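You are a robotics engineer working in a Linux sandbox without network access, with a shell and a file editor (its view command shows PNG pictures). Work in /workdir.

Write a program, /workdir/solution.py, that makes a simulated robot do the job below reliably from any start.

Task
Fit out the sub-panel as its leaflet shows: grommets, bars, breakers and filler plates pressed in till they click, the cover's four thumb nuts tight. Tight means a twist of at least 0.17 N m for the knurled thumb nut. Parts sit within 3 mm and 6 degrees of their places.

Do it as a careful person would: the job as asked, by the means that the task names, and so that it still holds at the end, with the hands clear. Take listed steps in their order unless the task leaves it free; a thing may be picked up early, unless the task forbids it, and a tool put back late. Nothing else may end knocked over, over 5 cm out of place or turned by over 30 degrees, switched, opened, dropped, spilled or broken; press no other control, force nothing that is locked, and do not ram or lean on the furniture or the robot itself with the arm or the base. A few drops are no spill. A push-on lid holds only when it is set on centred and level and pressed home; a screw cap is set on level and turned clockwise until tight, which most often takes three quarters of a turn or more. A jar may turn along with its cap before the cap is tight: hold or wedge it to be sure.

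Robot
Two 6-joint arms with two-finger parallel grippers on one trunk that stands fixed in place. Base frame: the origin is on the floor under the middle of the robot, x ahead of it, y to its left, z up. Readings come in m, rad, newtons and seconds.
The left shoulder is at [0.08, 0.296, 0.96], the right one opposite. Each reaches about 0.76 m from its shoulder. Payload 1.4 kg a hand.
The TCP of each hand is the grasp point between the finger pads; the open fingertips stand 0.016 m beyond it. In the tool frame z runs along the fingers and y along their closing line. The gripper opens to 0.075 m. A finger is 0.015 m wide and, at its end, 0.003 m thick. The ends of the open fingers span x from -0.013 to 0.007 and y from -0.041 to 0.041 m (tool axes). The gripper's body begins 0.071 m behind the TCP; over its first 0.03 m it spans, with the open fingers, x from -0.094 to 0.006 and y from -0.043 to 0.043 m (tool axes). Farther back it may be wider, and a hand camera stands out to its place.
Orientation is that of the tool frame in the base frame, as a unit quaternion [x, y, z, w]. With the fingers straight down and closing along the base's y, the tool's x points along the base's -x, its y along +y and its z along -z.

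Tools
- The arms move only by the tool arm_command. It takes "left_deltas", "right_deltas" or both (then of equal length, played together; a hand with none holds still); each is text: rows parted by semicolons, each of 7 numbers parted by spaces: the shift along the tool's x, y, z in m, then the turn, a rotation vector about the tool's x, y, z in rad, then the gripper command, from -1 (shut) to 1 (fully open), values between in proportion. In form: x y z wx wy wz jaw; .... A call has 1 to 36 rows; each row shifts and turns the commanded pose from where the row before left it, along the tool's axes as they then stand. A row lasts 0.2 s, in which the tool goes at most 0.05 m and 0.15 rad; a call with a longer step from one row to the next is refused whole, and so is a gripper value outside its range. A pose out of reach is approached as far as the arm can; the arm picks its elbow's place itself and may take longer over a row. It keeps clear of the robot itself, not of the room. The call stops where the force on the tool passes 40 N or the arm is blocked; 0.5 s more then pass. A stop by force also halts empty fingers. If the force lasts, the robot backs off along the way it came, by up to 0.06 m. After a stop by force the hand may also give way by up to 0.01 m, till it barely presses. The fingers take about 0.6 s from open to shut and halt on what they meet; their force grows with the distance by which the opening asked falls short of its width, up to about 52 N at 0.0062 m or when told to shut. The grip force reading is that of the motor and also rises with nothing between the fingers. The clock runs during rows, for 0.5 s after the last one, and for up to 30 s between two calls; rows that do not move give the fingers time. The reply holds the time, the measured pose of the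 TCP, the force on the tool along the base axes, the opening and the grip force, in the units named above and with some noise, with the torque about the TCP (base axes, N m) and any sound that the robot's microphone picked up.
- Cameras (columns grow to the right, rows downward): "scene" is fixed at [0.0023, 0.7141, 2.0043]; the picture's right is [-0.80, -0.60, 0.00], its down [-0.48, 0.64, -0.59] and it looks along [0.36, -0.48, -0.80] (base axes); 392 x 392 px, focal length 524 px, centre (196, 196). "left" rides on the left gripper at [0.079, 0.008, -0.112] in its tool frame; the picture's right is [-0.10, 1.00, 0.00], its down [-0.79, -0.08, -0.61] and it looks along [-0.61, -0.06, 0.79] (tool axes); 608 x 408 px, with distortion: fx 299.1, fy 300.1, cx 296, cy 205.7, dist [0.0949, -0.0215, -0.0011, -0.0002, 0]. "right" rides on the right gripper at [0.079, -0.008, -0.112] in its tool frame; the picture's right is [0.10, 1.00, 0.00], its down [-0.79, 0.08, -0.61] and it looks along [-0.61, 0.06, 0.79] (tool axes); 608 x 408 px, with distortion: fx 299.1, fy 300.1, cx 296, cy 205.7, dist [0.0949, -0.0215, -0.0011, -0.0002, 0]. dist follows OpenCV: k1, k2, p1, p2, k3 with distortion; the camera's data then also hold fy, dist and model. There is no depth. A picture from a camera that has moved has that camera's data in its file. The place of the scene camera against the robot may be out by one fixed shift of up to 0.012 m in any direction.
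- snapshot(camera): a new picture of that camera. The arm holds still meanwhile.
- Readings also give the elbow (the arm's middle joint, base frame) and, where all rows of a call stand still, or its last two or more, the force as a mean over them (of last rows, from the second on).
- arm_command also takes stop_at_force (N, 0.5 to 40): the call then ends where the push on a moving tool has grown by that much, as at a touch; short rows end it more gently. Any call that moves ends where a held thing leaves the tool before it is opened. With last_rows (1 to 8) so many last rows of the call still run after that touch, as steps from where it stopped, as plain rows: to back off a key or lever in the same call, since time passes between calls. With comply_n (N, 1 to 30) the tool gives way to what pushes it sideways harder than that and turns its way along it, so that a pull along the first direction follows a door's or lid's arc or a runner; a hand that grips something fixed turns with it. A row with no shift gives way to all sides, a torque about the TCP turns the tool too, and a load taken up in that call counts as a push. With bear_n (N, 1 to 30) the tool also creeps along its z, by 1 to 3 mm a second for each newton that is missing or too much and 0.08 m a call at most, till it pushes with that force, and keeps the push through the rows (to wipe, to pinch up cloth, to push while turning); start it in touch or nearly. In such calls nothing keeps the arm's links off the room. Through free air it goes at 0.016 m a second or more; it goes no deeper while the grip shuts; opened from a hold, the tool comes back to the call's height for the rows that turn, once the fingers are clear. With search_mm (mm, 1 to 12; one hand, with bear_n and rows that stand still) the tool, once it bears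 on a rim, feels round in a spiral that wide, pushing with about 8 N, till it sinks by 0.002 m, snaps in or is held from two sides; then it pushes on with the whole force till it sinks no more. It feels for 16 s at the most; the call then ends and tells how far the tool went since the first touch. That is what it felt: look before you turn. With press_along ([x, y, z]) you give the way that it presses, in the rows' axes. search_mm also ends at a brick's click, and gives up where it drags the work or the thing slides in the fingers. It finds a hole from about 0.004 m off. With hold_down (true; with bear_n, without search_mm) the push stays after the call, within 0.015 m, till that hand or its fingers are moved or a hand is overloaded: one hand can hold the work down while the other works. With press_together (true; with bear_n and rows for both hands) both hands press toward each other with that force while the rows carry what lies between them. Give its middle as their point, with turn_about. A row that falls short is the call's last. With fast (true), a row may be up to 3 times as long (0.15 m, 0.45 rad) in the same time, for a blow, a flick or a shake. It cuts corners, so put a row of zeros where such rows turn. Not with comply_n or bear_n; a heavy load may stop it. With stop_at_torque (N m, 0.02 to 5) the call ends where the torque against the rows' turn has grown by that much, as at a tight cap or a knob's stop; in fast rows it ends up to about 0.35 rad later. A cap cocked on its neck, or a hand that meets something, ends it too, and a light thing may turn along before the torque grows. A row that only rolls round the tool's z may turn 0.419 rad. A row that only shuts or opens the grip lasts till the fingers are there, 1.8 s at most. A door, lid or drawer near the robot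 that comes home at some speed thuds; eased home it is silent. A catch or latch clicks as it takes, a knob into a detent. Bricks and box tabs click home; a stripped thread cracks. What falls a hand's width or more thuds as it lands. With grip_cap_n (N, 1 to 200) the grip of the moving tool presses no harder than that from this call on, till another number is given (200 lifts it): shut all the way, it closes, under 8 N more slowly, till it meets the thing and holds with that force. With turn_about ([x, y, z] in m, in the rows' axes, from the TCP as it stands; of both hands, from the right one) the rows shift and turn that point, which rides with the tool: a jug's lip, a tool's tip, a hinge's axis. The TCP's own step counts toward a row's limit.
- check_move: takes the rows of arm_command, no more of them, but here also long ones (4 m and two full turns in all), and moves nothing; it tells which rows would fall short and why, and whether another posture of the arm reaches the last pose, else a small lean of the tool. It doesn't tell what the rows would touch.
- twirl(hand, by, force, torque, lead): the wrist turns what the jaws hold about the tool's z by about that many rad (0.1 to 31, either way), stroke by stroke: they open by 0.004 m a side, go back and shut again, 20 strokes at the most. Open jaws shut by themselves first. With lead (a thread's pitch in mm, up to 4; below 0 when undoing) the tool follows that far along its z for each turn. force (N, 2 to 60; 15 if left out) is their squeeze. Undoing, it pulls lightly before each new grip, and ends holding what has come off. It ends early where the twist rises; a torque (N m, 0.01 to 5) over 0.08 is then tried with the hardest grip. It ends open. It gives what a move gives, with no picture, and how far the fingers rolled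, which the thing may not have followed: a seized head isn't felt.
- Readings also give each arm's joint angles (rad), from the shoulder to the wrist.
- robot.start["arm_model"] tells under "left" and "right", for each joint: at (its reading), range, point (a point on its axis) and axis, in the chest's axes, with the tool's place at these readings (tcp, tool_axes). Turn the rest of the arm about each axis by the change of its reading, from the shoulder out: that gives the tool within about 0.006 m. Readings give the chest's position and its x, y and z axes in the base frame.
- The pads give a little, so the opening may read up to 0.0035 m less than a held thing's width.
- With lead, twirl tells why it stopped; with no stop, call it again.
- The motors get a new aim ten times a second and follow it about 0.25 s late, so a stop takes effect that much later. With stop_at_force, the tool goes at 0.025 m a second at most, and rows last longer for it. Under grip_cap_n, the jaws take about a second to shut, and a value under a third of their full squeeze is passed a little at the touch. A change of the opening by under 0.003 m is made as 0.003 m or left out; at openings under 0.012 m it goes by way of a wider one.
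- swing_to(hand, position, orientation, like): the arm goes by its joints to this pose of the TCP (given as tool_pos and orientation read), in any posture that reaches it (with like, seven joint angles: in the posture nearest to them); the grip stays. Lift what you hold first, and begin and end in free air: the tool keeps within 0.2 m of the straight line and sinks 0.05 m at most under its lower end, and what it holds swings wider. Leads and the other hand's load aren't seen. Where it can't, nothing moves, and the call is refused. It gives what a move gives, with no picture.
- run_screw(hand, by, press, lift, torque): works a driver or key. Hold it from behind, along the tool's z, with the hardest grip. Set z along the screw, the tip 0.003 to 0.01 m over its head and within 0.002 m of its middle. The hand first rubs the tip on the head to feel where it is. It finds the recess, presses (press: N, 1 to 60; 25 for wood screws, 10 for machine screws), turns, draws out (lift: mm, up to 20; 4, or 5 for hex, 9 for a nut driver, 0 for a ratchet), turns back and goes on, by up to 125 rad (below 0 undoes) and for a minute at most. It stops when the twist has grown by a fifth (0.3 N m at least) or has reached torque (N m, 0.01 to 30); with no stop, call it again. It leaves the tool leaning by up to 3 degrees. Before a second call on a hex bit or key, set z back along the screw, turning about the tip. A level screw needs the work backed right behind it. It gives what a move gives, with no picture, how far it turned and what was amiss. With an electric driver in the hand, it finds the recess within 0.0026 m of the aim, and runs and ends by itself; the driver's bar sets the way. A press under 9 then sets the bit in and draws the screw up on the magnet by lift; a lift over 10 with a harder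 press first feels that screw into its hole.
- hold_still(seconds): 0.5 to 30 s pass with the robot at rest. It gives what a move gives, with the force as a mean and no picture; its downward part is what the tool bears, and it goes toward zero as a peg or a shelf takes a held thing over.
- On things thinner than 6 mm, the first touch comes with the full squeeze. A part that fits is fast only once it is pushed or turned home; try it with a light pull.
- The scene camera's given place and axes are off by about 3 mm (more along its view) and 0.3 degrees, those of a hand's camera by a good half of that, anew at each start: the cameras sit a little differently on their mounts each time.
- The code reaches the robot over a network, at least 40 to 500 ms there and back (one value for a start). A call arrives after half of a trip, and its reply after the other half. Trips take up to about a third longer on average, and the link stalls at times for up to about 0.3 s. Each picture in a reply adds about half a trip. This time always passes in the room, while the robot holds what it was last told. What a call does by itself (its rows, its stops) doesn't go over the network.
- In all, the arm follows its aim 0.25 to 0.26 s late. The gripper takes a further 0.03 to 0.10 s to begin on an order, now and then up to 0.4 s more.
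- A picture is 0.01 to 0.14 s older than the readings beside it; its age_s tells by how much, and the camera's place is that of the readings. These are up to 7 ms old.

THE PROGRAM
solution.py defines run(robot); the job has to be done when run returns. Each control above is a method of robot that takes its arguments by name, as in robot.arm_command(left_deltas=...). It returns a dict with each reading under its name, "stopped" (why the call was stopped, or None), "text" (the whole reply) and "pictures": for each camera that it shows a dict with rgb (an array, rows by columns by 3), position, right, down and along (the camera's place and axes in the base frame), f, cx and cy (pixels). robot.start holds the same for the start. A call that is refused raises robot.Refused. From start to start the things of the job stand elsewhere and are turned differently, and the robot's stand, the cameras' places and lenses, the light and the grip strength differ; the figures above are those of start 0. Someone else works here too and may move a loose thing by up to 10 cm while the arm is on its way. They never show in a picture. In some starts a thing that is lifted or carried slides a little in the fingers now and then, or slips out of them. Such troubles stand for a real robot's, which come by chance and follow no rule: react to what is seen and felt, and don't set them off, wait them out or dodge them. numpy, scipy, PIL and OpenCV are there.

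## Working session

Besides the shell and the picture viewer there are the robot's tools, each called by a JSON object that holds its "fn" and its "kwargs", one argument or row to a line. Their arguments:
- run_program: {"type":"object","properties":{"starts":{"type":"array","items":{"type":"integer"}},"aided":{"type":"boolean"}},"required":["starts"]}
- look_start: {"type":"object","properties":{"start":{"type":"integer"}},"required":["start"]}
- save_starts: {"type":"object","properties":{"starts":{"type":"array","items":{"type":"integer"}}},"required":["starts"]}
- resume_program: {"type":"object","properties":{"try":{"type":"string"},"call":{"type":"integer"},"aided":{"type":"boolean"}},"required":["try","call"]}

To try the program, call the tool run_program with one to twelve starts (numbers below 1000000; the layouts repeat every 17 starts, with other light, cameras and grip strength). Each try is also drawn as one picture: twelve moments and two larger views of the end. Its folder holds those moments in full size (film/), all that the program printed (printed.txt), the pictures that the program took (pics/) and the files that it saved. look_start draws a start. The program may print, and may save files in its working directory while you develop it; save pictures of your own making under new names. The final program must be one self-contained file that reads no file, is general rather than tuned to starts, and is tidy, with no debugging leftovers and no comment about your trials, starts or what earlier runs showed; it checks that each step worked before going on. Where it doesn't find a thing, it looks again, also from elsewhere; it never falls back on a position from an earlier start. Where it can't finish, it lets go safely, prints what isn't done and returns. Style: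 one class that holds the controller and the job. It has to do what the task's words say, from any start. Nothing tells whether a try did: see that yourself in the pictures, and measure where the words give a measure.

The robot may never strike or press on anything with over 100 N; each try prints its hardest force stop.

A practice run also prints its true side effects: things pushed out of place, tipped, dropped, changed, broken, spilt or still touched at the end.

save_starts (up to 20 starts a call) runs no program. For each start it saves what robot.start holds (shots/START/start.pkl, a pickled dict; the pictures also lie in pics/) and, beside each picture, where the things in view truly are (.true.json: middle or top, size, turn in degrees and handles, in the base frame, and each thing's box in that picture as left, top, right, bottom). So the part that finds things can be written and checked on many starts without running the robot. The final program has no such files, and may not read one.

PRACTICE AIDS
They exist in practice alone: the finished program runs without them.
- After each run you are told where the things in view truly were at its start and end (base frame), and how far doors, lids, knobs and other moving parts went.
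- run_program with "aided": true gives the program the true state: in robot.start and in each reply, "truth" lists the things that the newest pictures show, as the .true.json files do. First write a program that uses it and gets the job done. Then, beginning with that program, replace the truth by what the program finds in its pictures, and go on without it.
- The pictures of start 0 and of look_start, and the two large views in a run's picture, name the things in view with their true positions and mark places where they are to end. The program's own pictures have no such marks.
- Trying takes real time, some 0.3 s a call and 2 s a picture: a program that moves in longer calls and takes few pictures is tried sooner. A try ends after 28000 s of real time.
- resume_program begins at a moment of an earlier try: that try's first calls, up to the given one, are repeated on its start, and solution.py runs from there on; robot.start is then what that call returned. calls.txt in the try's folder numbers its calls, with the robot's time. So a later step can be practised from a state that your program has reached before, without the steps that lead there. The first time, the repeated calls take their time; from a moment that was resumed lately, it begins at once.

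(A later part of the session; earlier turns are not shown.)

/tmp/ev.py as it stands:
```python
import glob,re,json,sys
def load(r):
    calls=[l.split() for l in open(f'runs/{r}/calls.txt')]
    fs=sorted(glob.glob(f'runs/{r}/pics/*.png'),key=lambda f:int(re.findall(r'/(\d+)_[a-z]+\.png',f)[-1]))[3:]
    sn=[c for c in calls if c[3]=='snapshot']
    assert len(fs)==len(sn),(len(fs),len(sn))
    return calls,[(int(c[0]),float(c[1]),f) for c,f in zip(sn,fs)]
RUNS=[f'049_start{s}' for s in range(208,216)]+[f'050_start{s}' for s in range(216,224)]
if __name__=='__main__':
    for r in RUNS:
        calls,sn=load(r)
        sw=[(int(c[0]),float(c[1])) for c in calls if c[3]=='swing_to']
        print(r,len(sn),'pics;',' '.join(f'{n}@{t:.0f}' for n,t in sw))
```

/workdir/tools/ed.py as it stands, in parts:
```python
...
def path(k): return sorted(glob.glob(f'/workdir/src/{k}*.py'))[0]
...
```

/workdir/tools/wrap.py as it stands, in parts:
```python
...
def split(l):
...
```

View /workdir/v/stops.png

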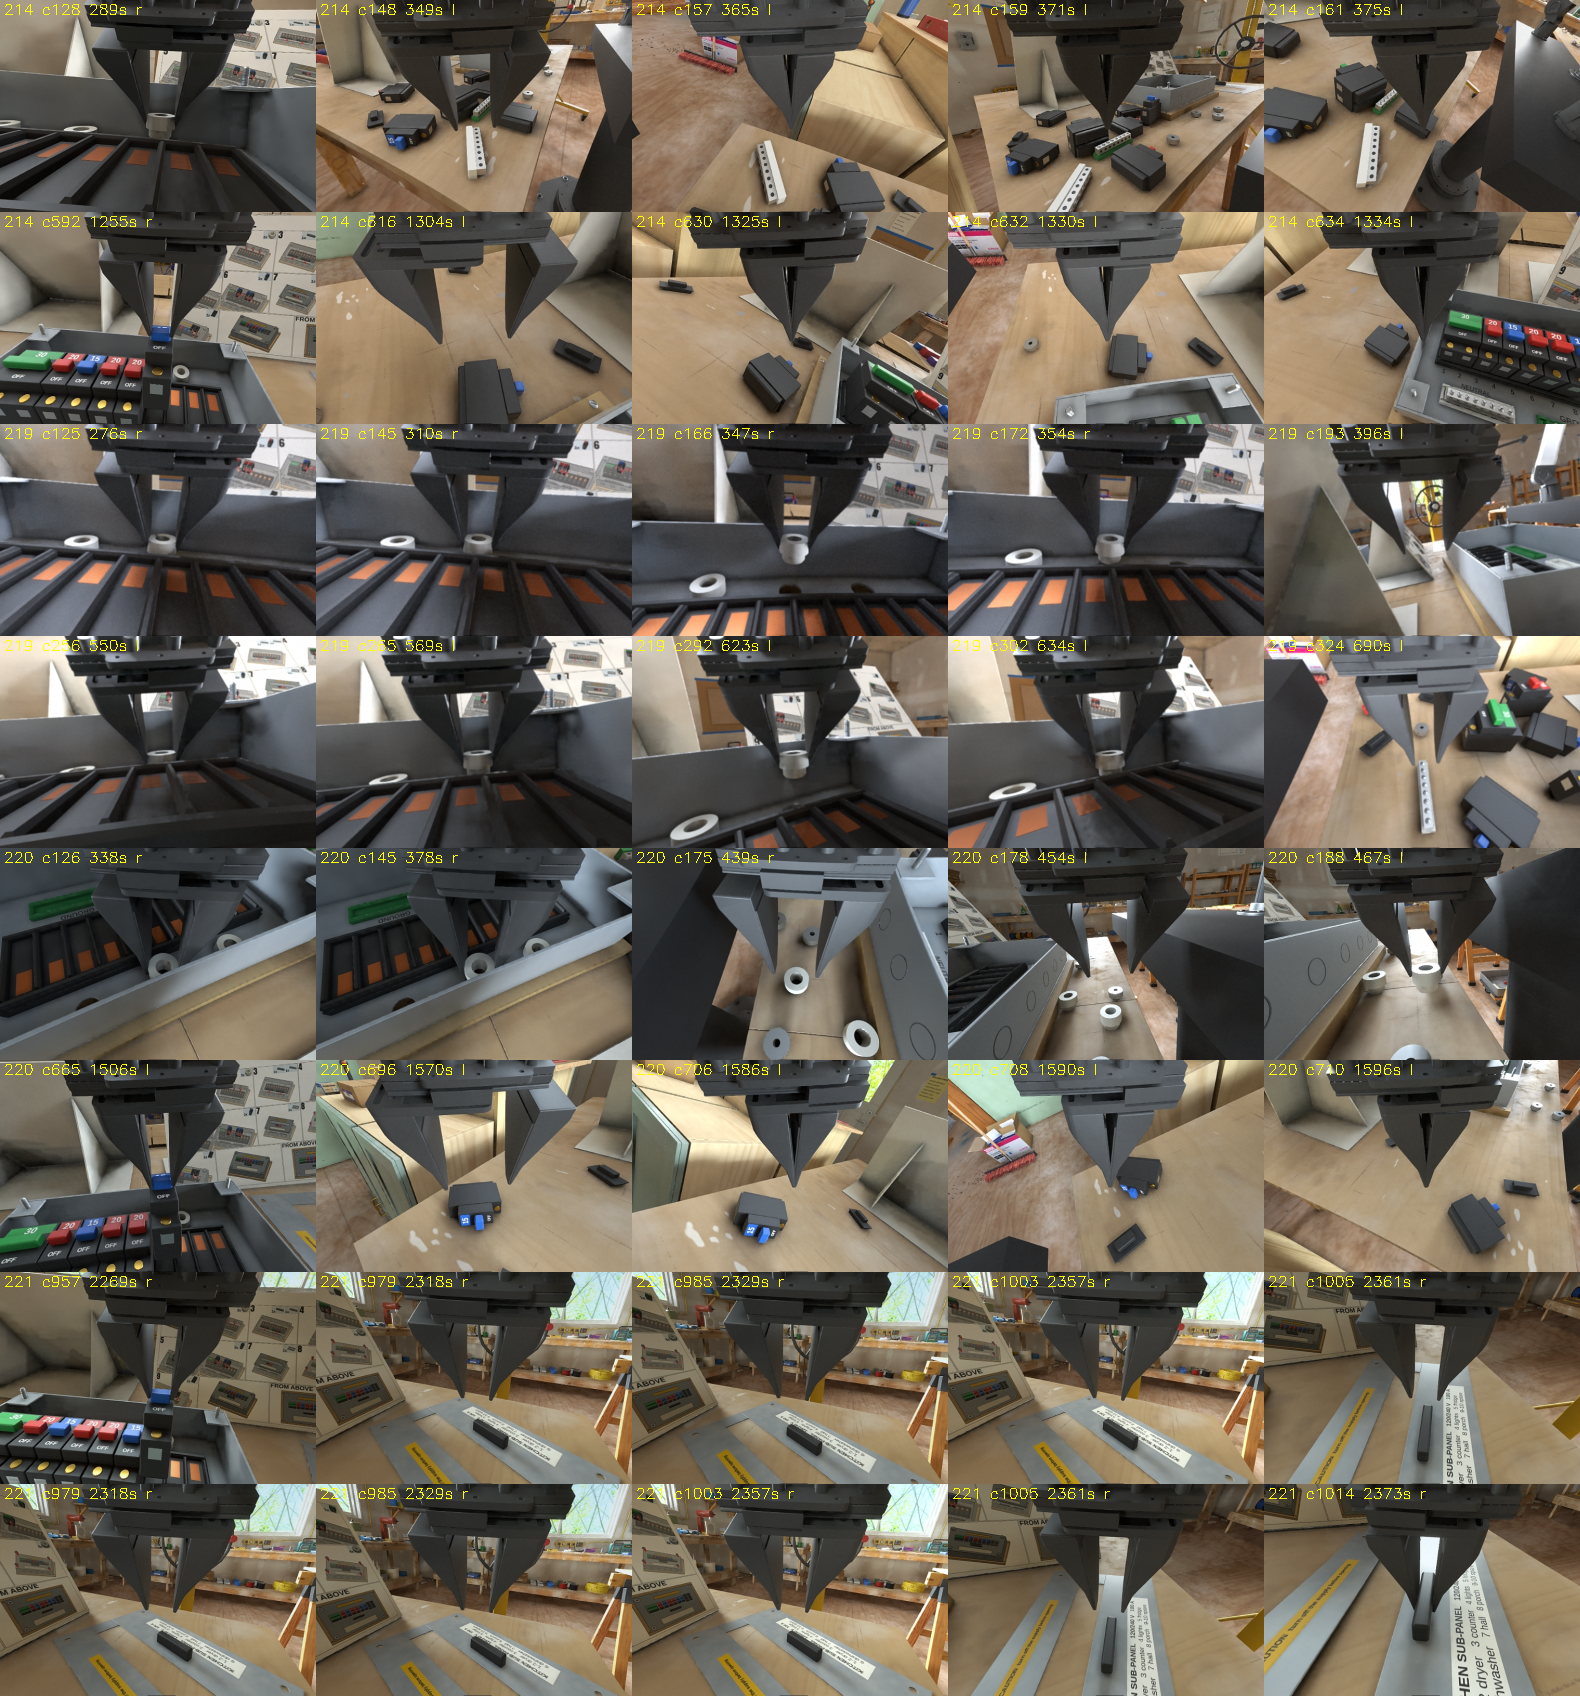

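View /workdir/v/hidden.png

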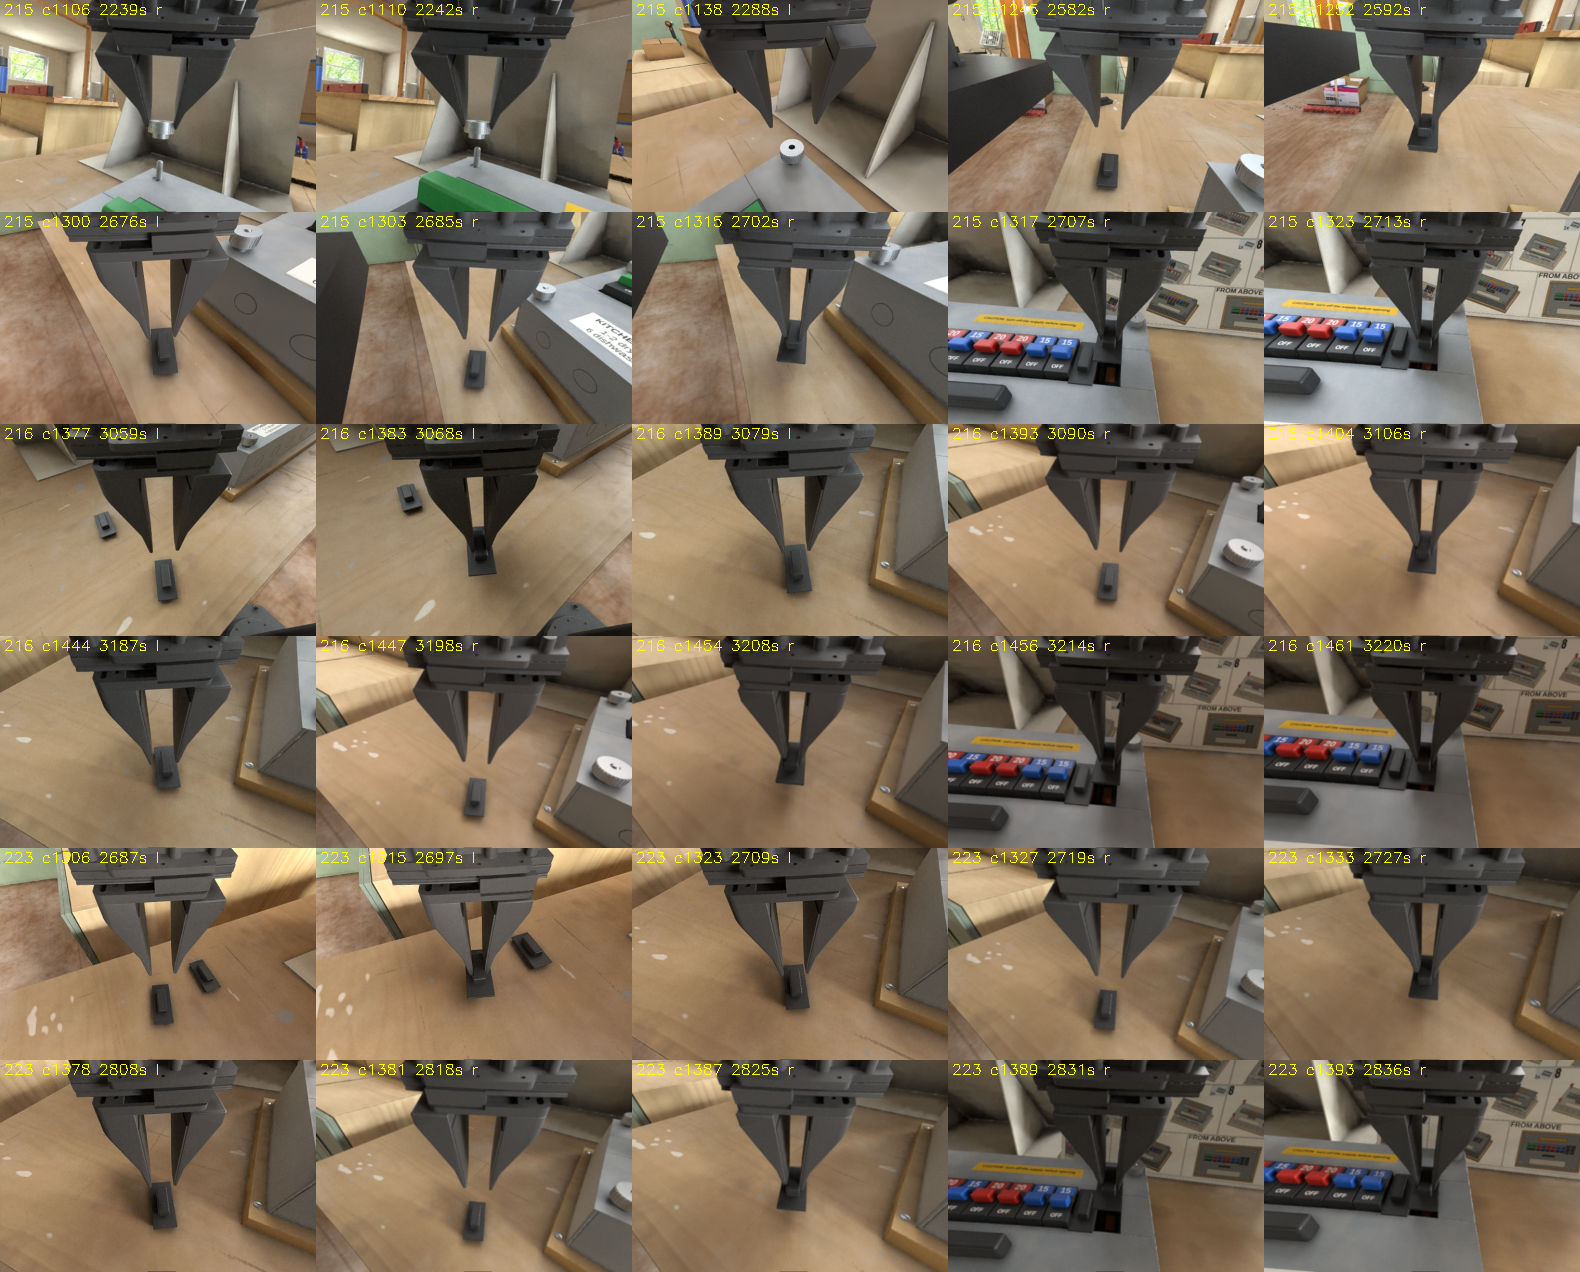

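```bash
cd /workdir; cat > /tmp/ev3.py <<'EOF'
import sys; sys.path.insert(0,'/tmp')
from ev import *
import cv2,numpy as np
def tile(t,sc=0.62):
    im=cv2.resize(cv2.rotate(cv2.imread(t[2]),cv2.ROTATE_180),None,fx=sc,fy=sc,interpolation=cv2.INTER_AREA)
    cv2.putText(im,f"{t[2].split('/')[1][-3:]} c{t[0]} {t[1]:.0f}s",(3,14),0,.5,(0,255,255),1); return im
def areas(t):
    h=cv2.cvtColor(cv2.imread(t[2]),cv2.COLOR_BGR2HSV).astype(int)[:230]
    H,S,V=h[...,0],h[...,1],h[...,2]
    return ((H>45)&(H<85)&(S>110)&(V>35)).sum(), ((H>100)&(H<125)&(S>140)&(V>50)).sum(), (((H<4)|(H>172))&(S>150)&(V>50)).sum()
tiles=[]
for r in RUNS[6:]:
    calls,sn=load(r); A=np.array([areas(t) for t in sn])
    J=[json.load(open(t[2][:-3]+'json')) for t in sn]
    fwd=np.array([j['along'][0]>0.6 for j in J]); idx=np.arange(len(sn))
    early=fwd&(idx>25)&(idx<0.5*len(sn))&(A[:,1]<150)&(A[:,2]<150)
    tiles+= [tile(sn[np.argmax(A[:,0]*early)]), tile(sn[np.argmax(np.minimum(A[:,0],A[:,1:].min(1))*fwd*(idx>0.45*len(sn)))])]
cv2.imwrite('v/inner.png',np.vstack([np.hstack(tiles[i:i+4]) for i in range(0,20,4)]))
EOF
python3 /tmp/ev3.py
echo "--- leftovers:"; grep -n -E "#dbg|log\(|truth|open\(|pickle|checkpoint|imwrite|np\.load|np\.save" solution.py; echo "--- imports / classes / prints:"; grep -n -E "^(import|from|class) |print\(|^TIGHT" solution.py; echo "--- words about trials:"; grep -n -i -E "\b(trial|practice|earlier run|start [0-9]|run [0-9]|layout)" solution.py; python3 -m py_compile solution.py && echo compiles; sed -n 1,14p solution.py
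```

```text
--- leftovers:
186:TINT = np.log(np.array(list(PAINTS.values()), float) + 20)
299:    return NS(log=np.log(cv2.GaussianBlur(rgb.clip(0, 255), (0, 0), 0.8) + 20), f=f, centre=centre, size=np.array([w, h]),
439:    trust = np.where(view.log[::COARSE, ::COARSE].max(-1, keepdims=True) > np.log(268), np.float32((1, 0.2, 0.01)), 1)
440:    suits = np.stack([-2.5 * np.log1p((trust * ((features - mean) / spread) ** 2).sum(-1) / 4) - 0.3 * np.log(spread.prod())
--- imports / classes / prints:
6:from contextlib import suppress
7:from functools import lru_cache
8:from types import SimpleNamespace as NS
10:import cv2
11:import numpy as np
12:from scipy.spatial import ConvexHull
13:from scipy.spatial.transform import Rotation
852:TIGHT = 0.26
860:class Setback(Exception):
864:class NoWay(Setback):
868:class NoRoom(Setback):
872:class Job:
2570:    print('Not done: ' + ', '.join(undone) if undone else 'The panel is fitted out.')
--- words about trials:
480:    trial = NS(**{**vars(view), 'depth': view.depth.copy(), 'known': view.known.copy()})
481:    explain(trial, [(model, pose)], afresh=False)
482:    return (trial.known - view.known).sum()
1001:        trials = grid(np.arange(0.25, 0.76, 0.025), np.arange(-0.4, 0.41, 0.025), np.radians(np.arange(-150, -29, 12)))
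1002:        poses = flat_poses(trials, TABLE_Z + PANEL_HEIGHT / 1000)
compiles
"""Fit out the sub-panel: grommets, bars, breakers, cover, thumb nuts and filler plates.

Everything is found by fitting solid models to the hand cameras' pictures. The panel also serves as the
target on which the arms' readings are calibrated. Poses are 4 x 4 matrices in metres; models are drawn in mm.
"""
from contextlib import suppress
from functools import lru_cache
from types import SimpleNamespace as NS

import cv2
import numpy as np
from scipy.spatial import ConvexHull
from scipy.spatial.transform import Rotation
```

View /workdir/v/inner.png

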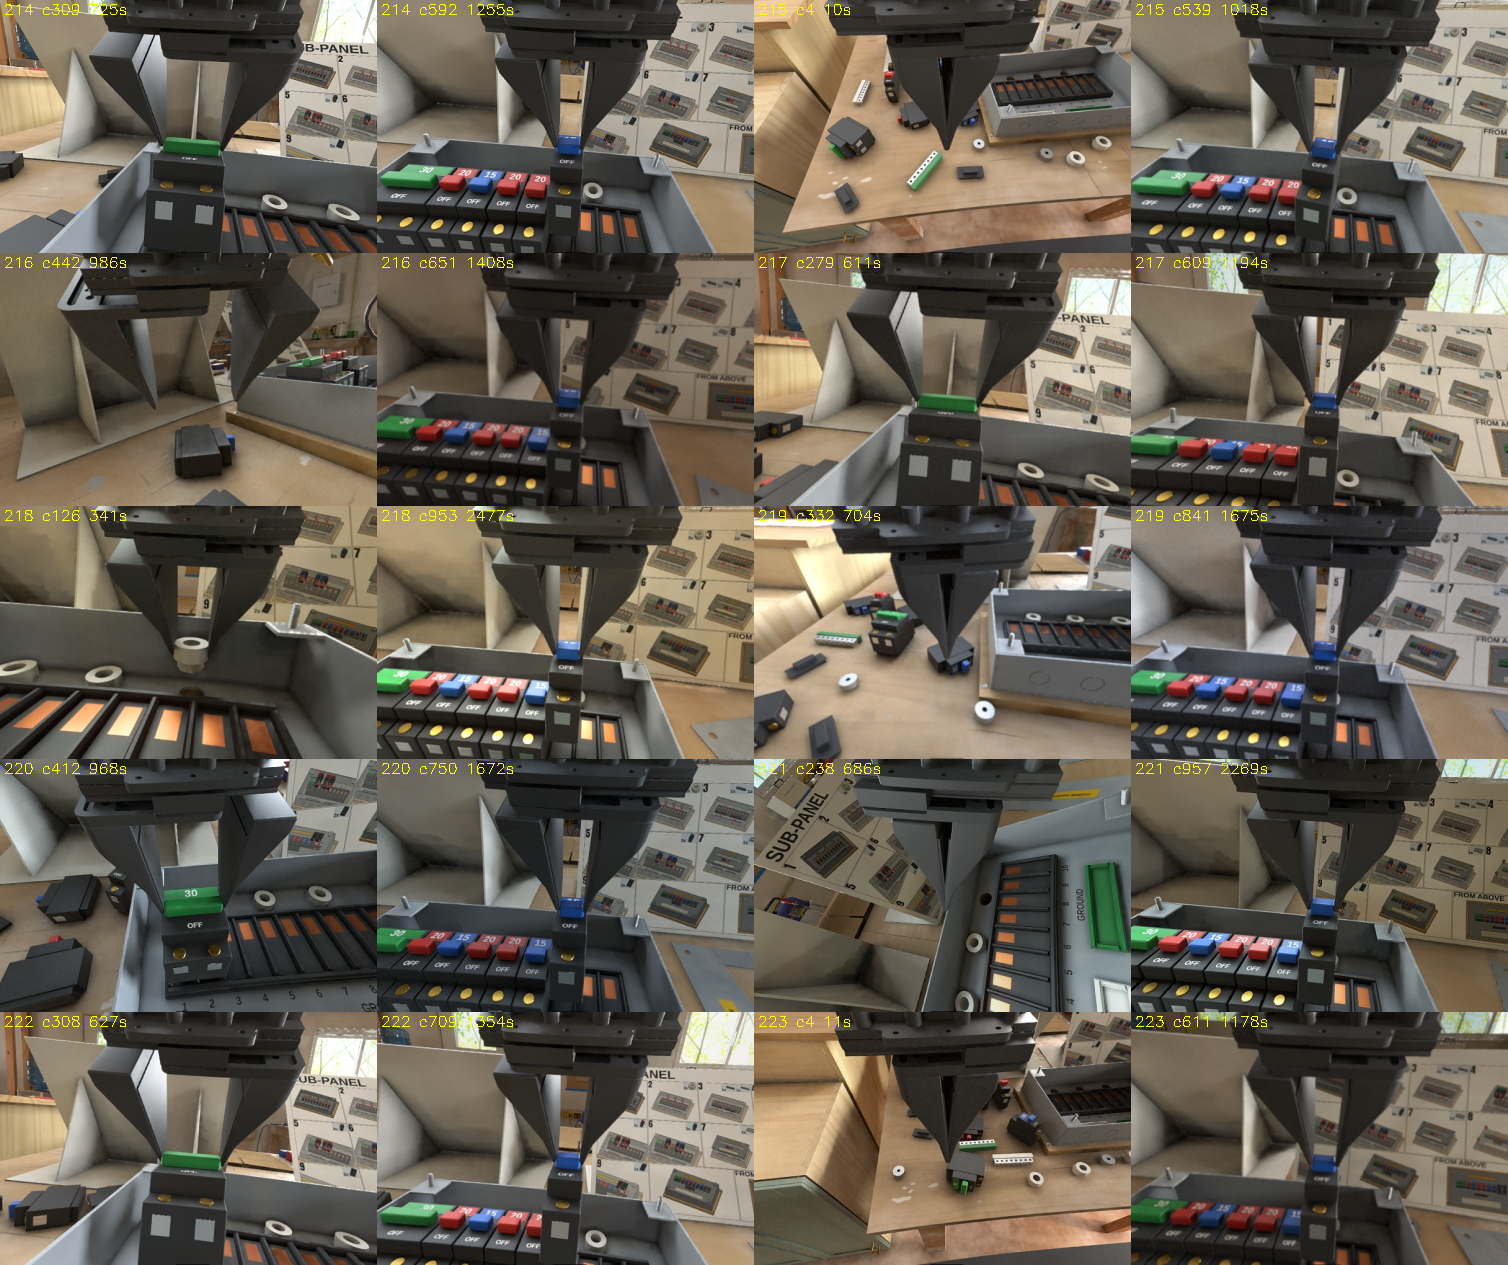

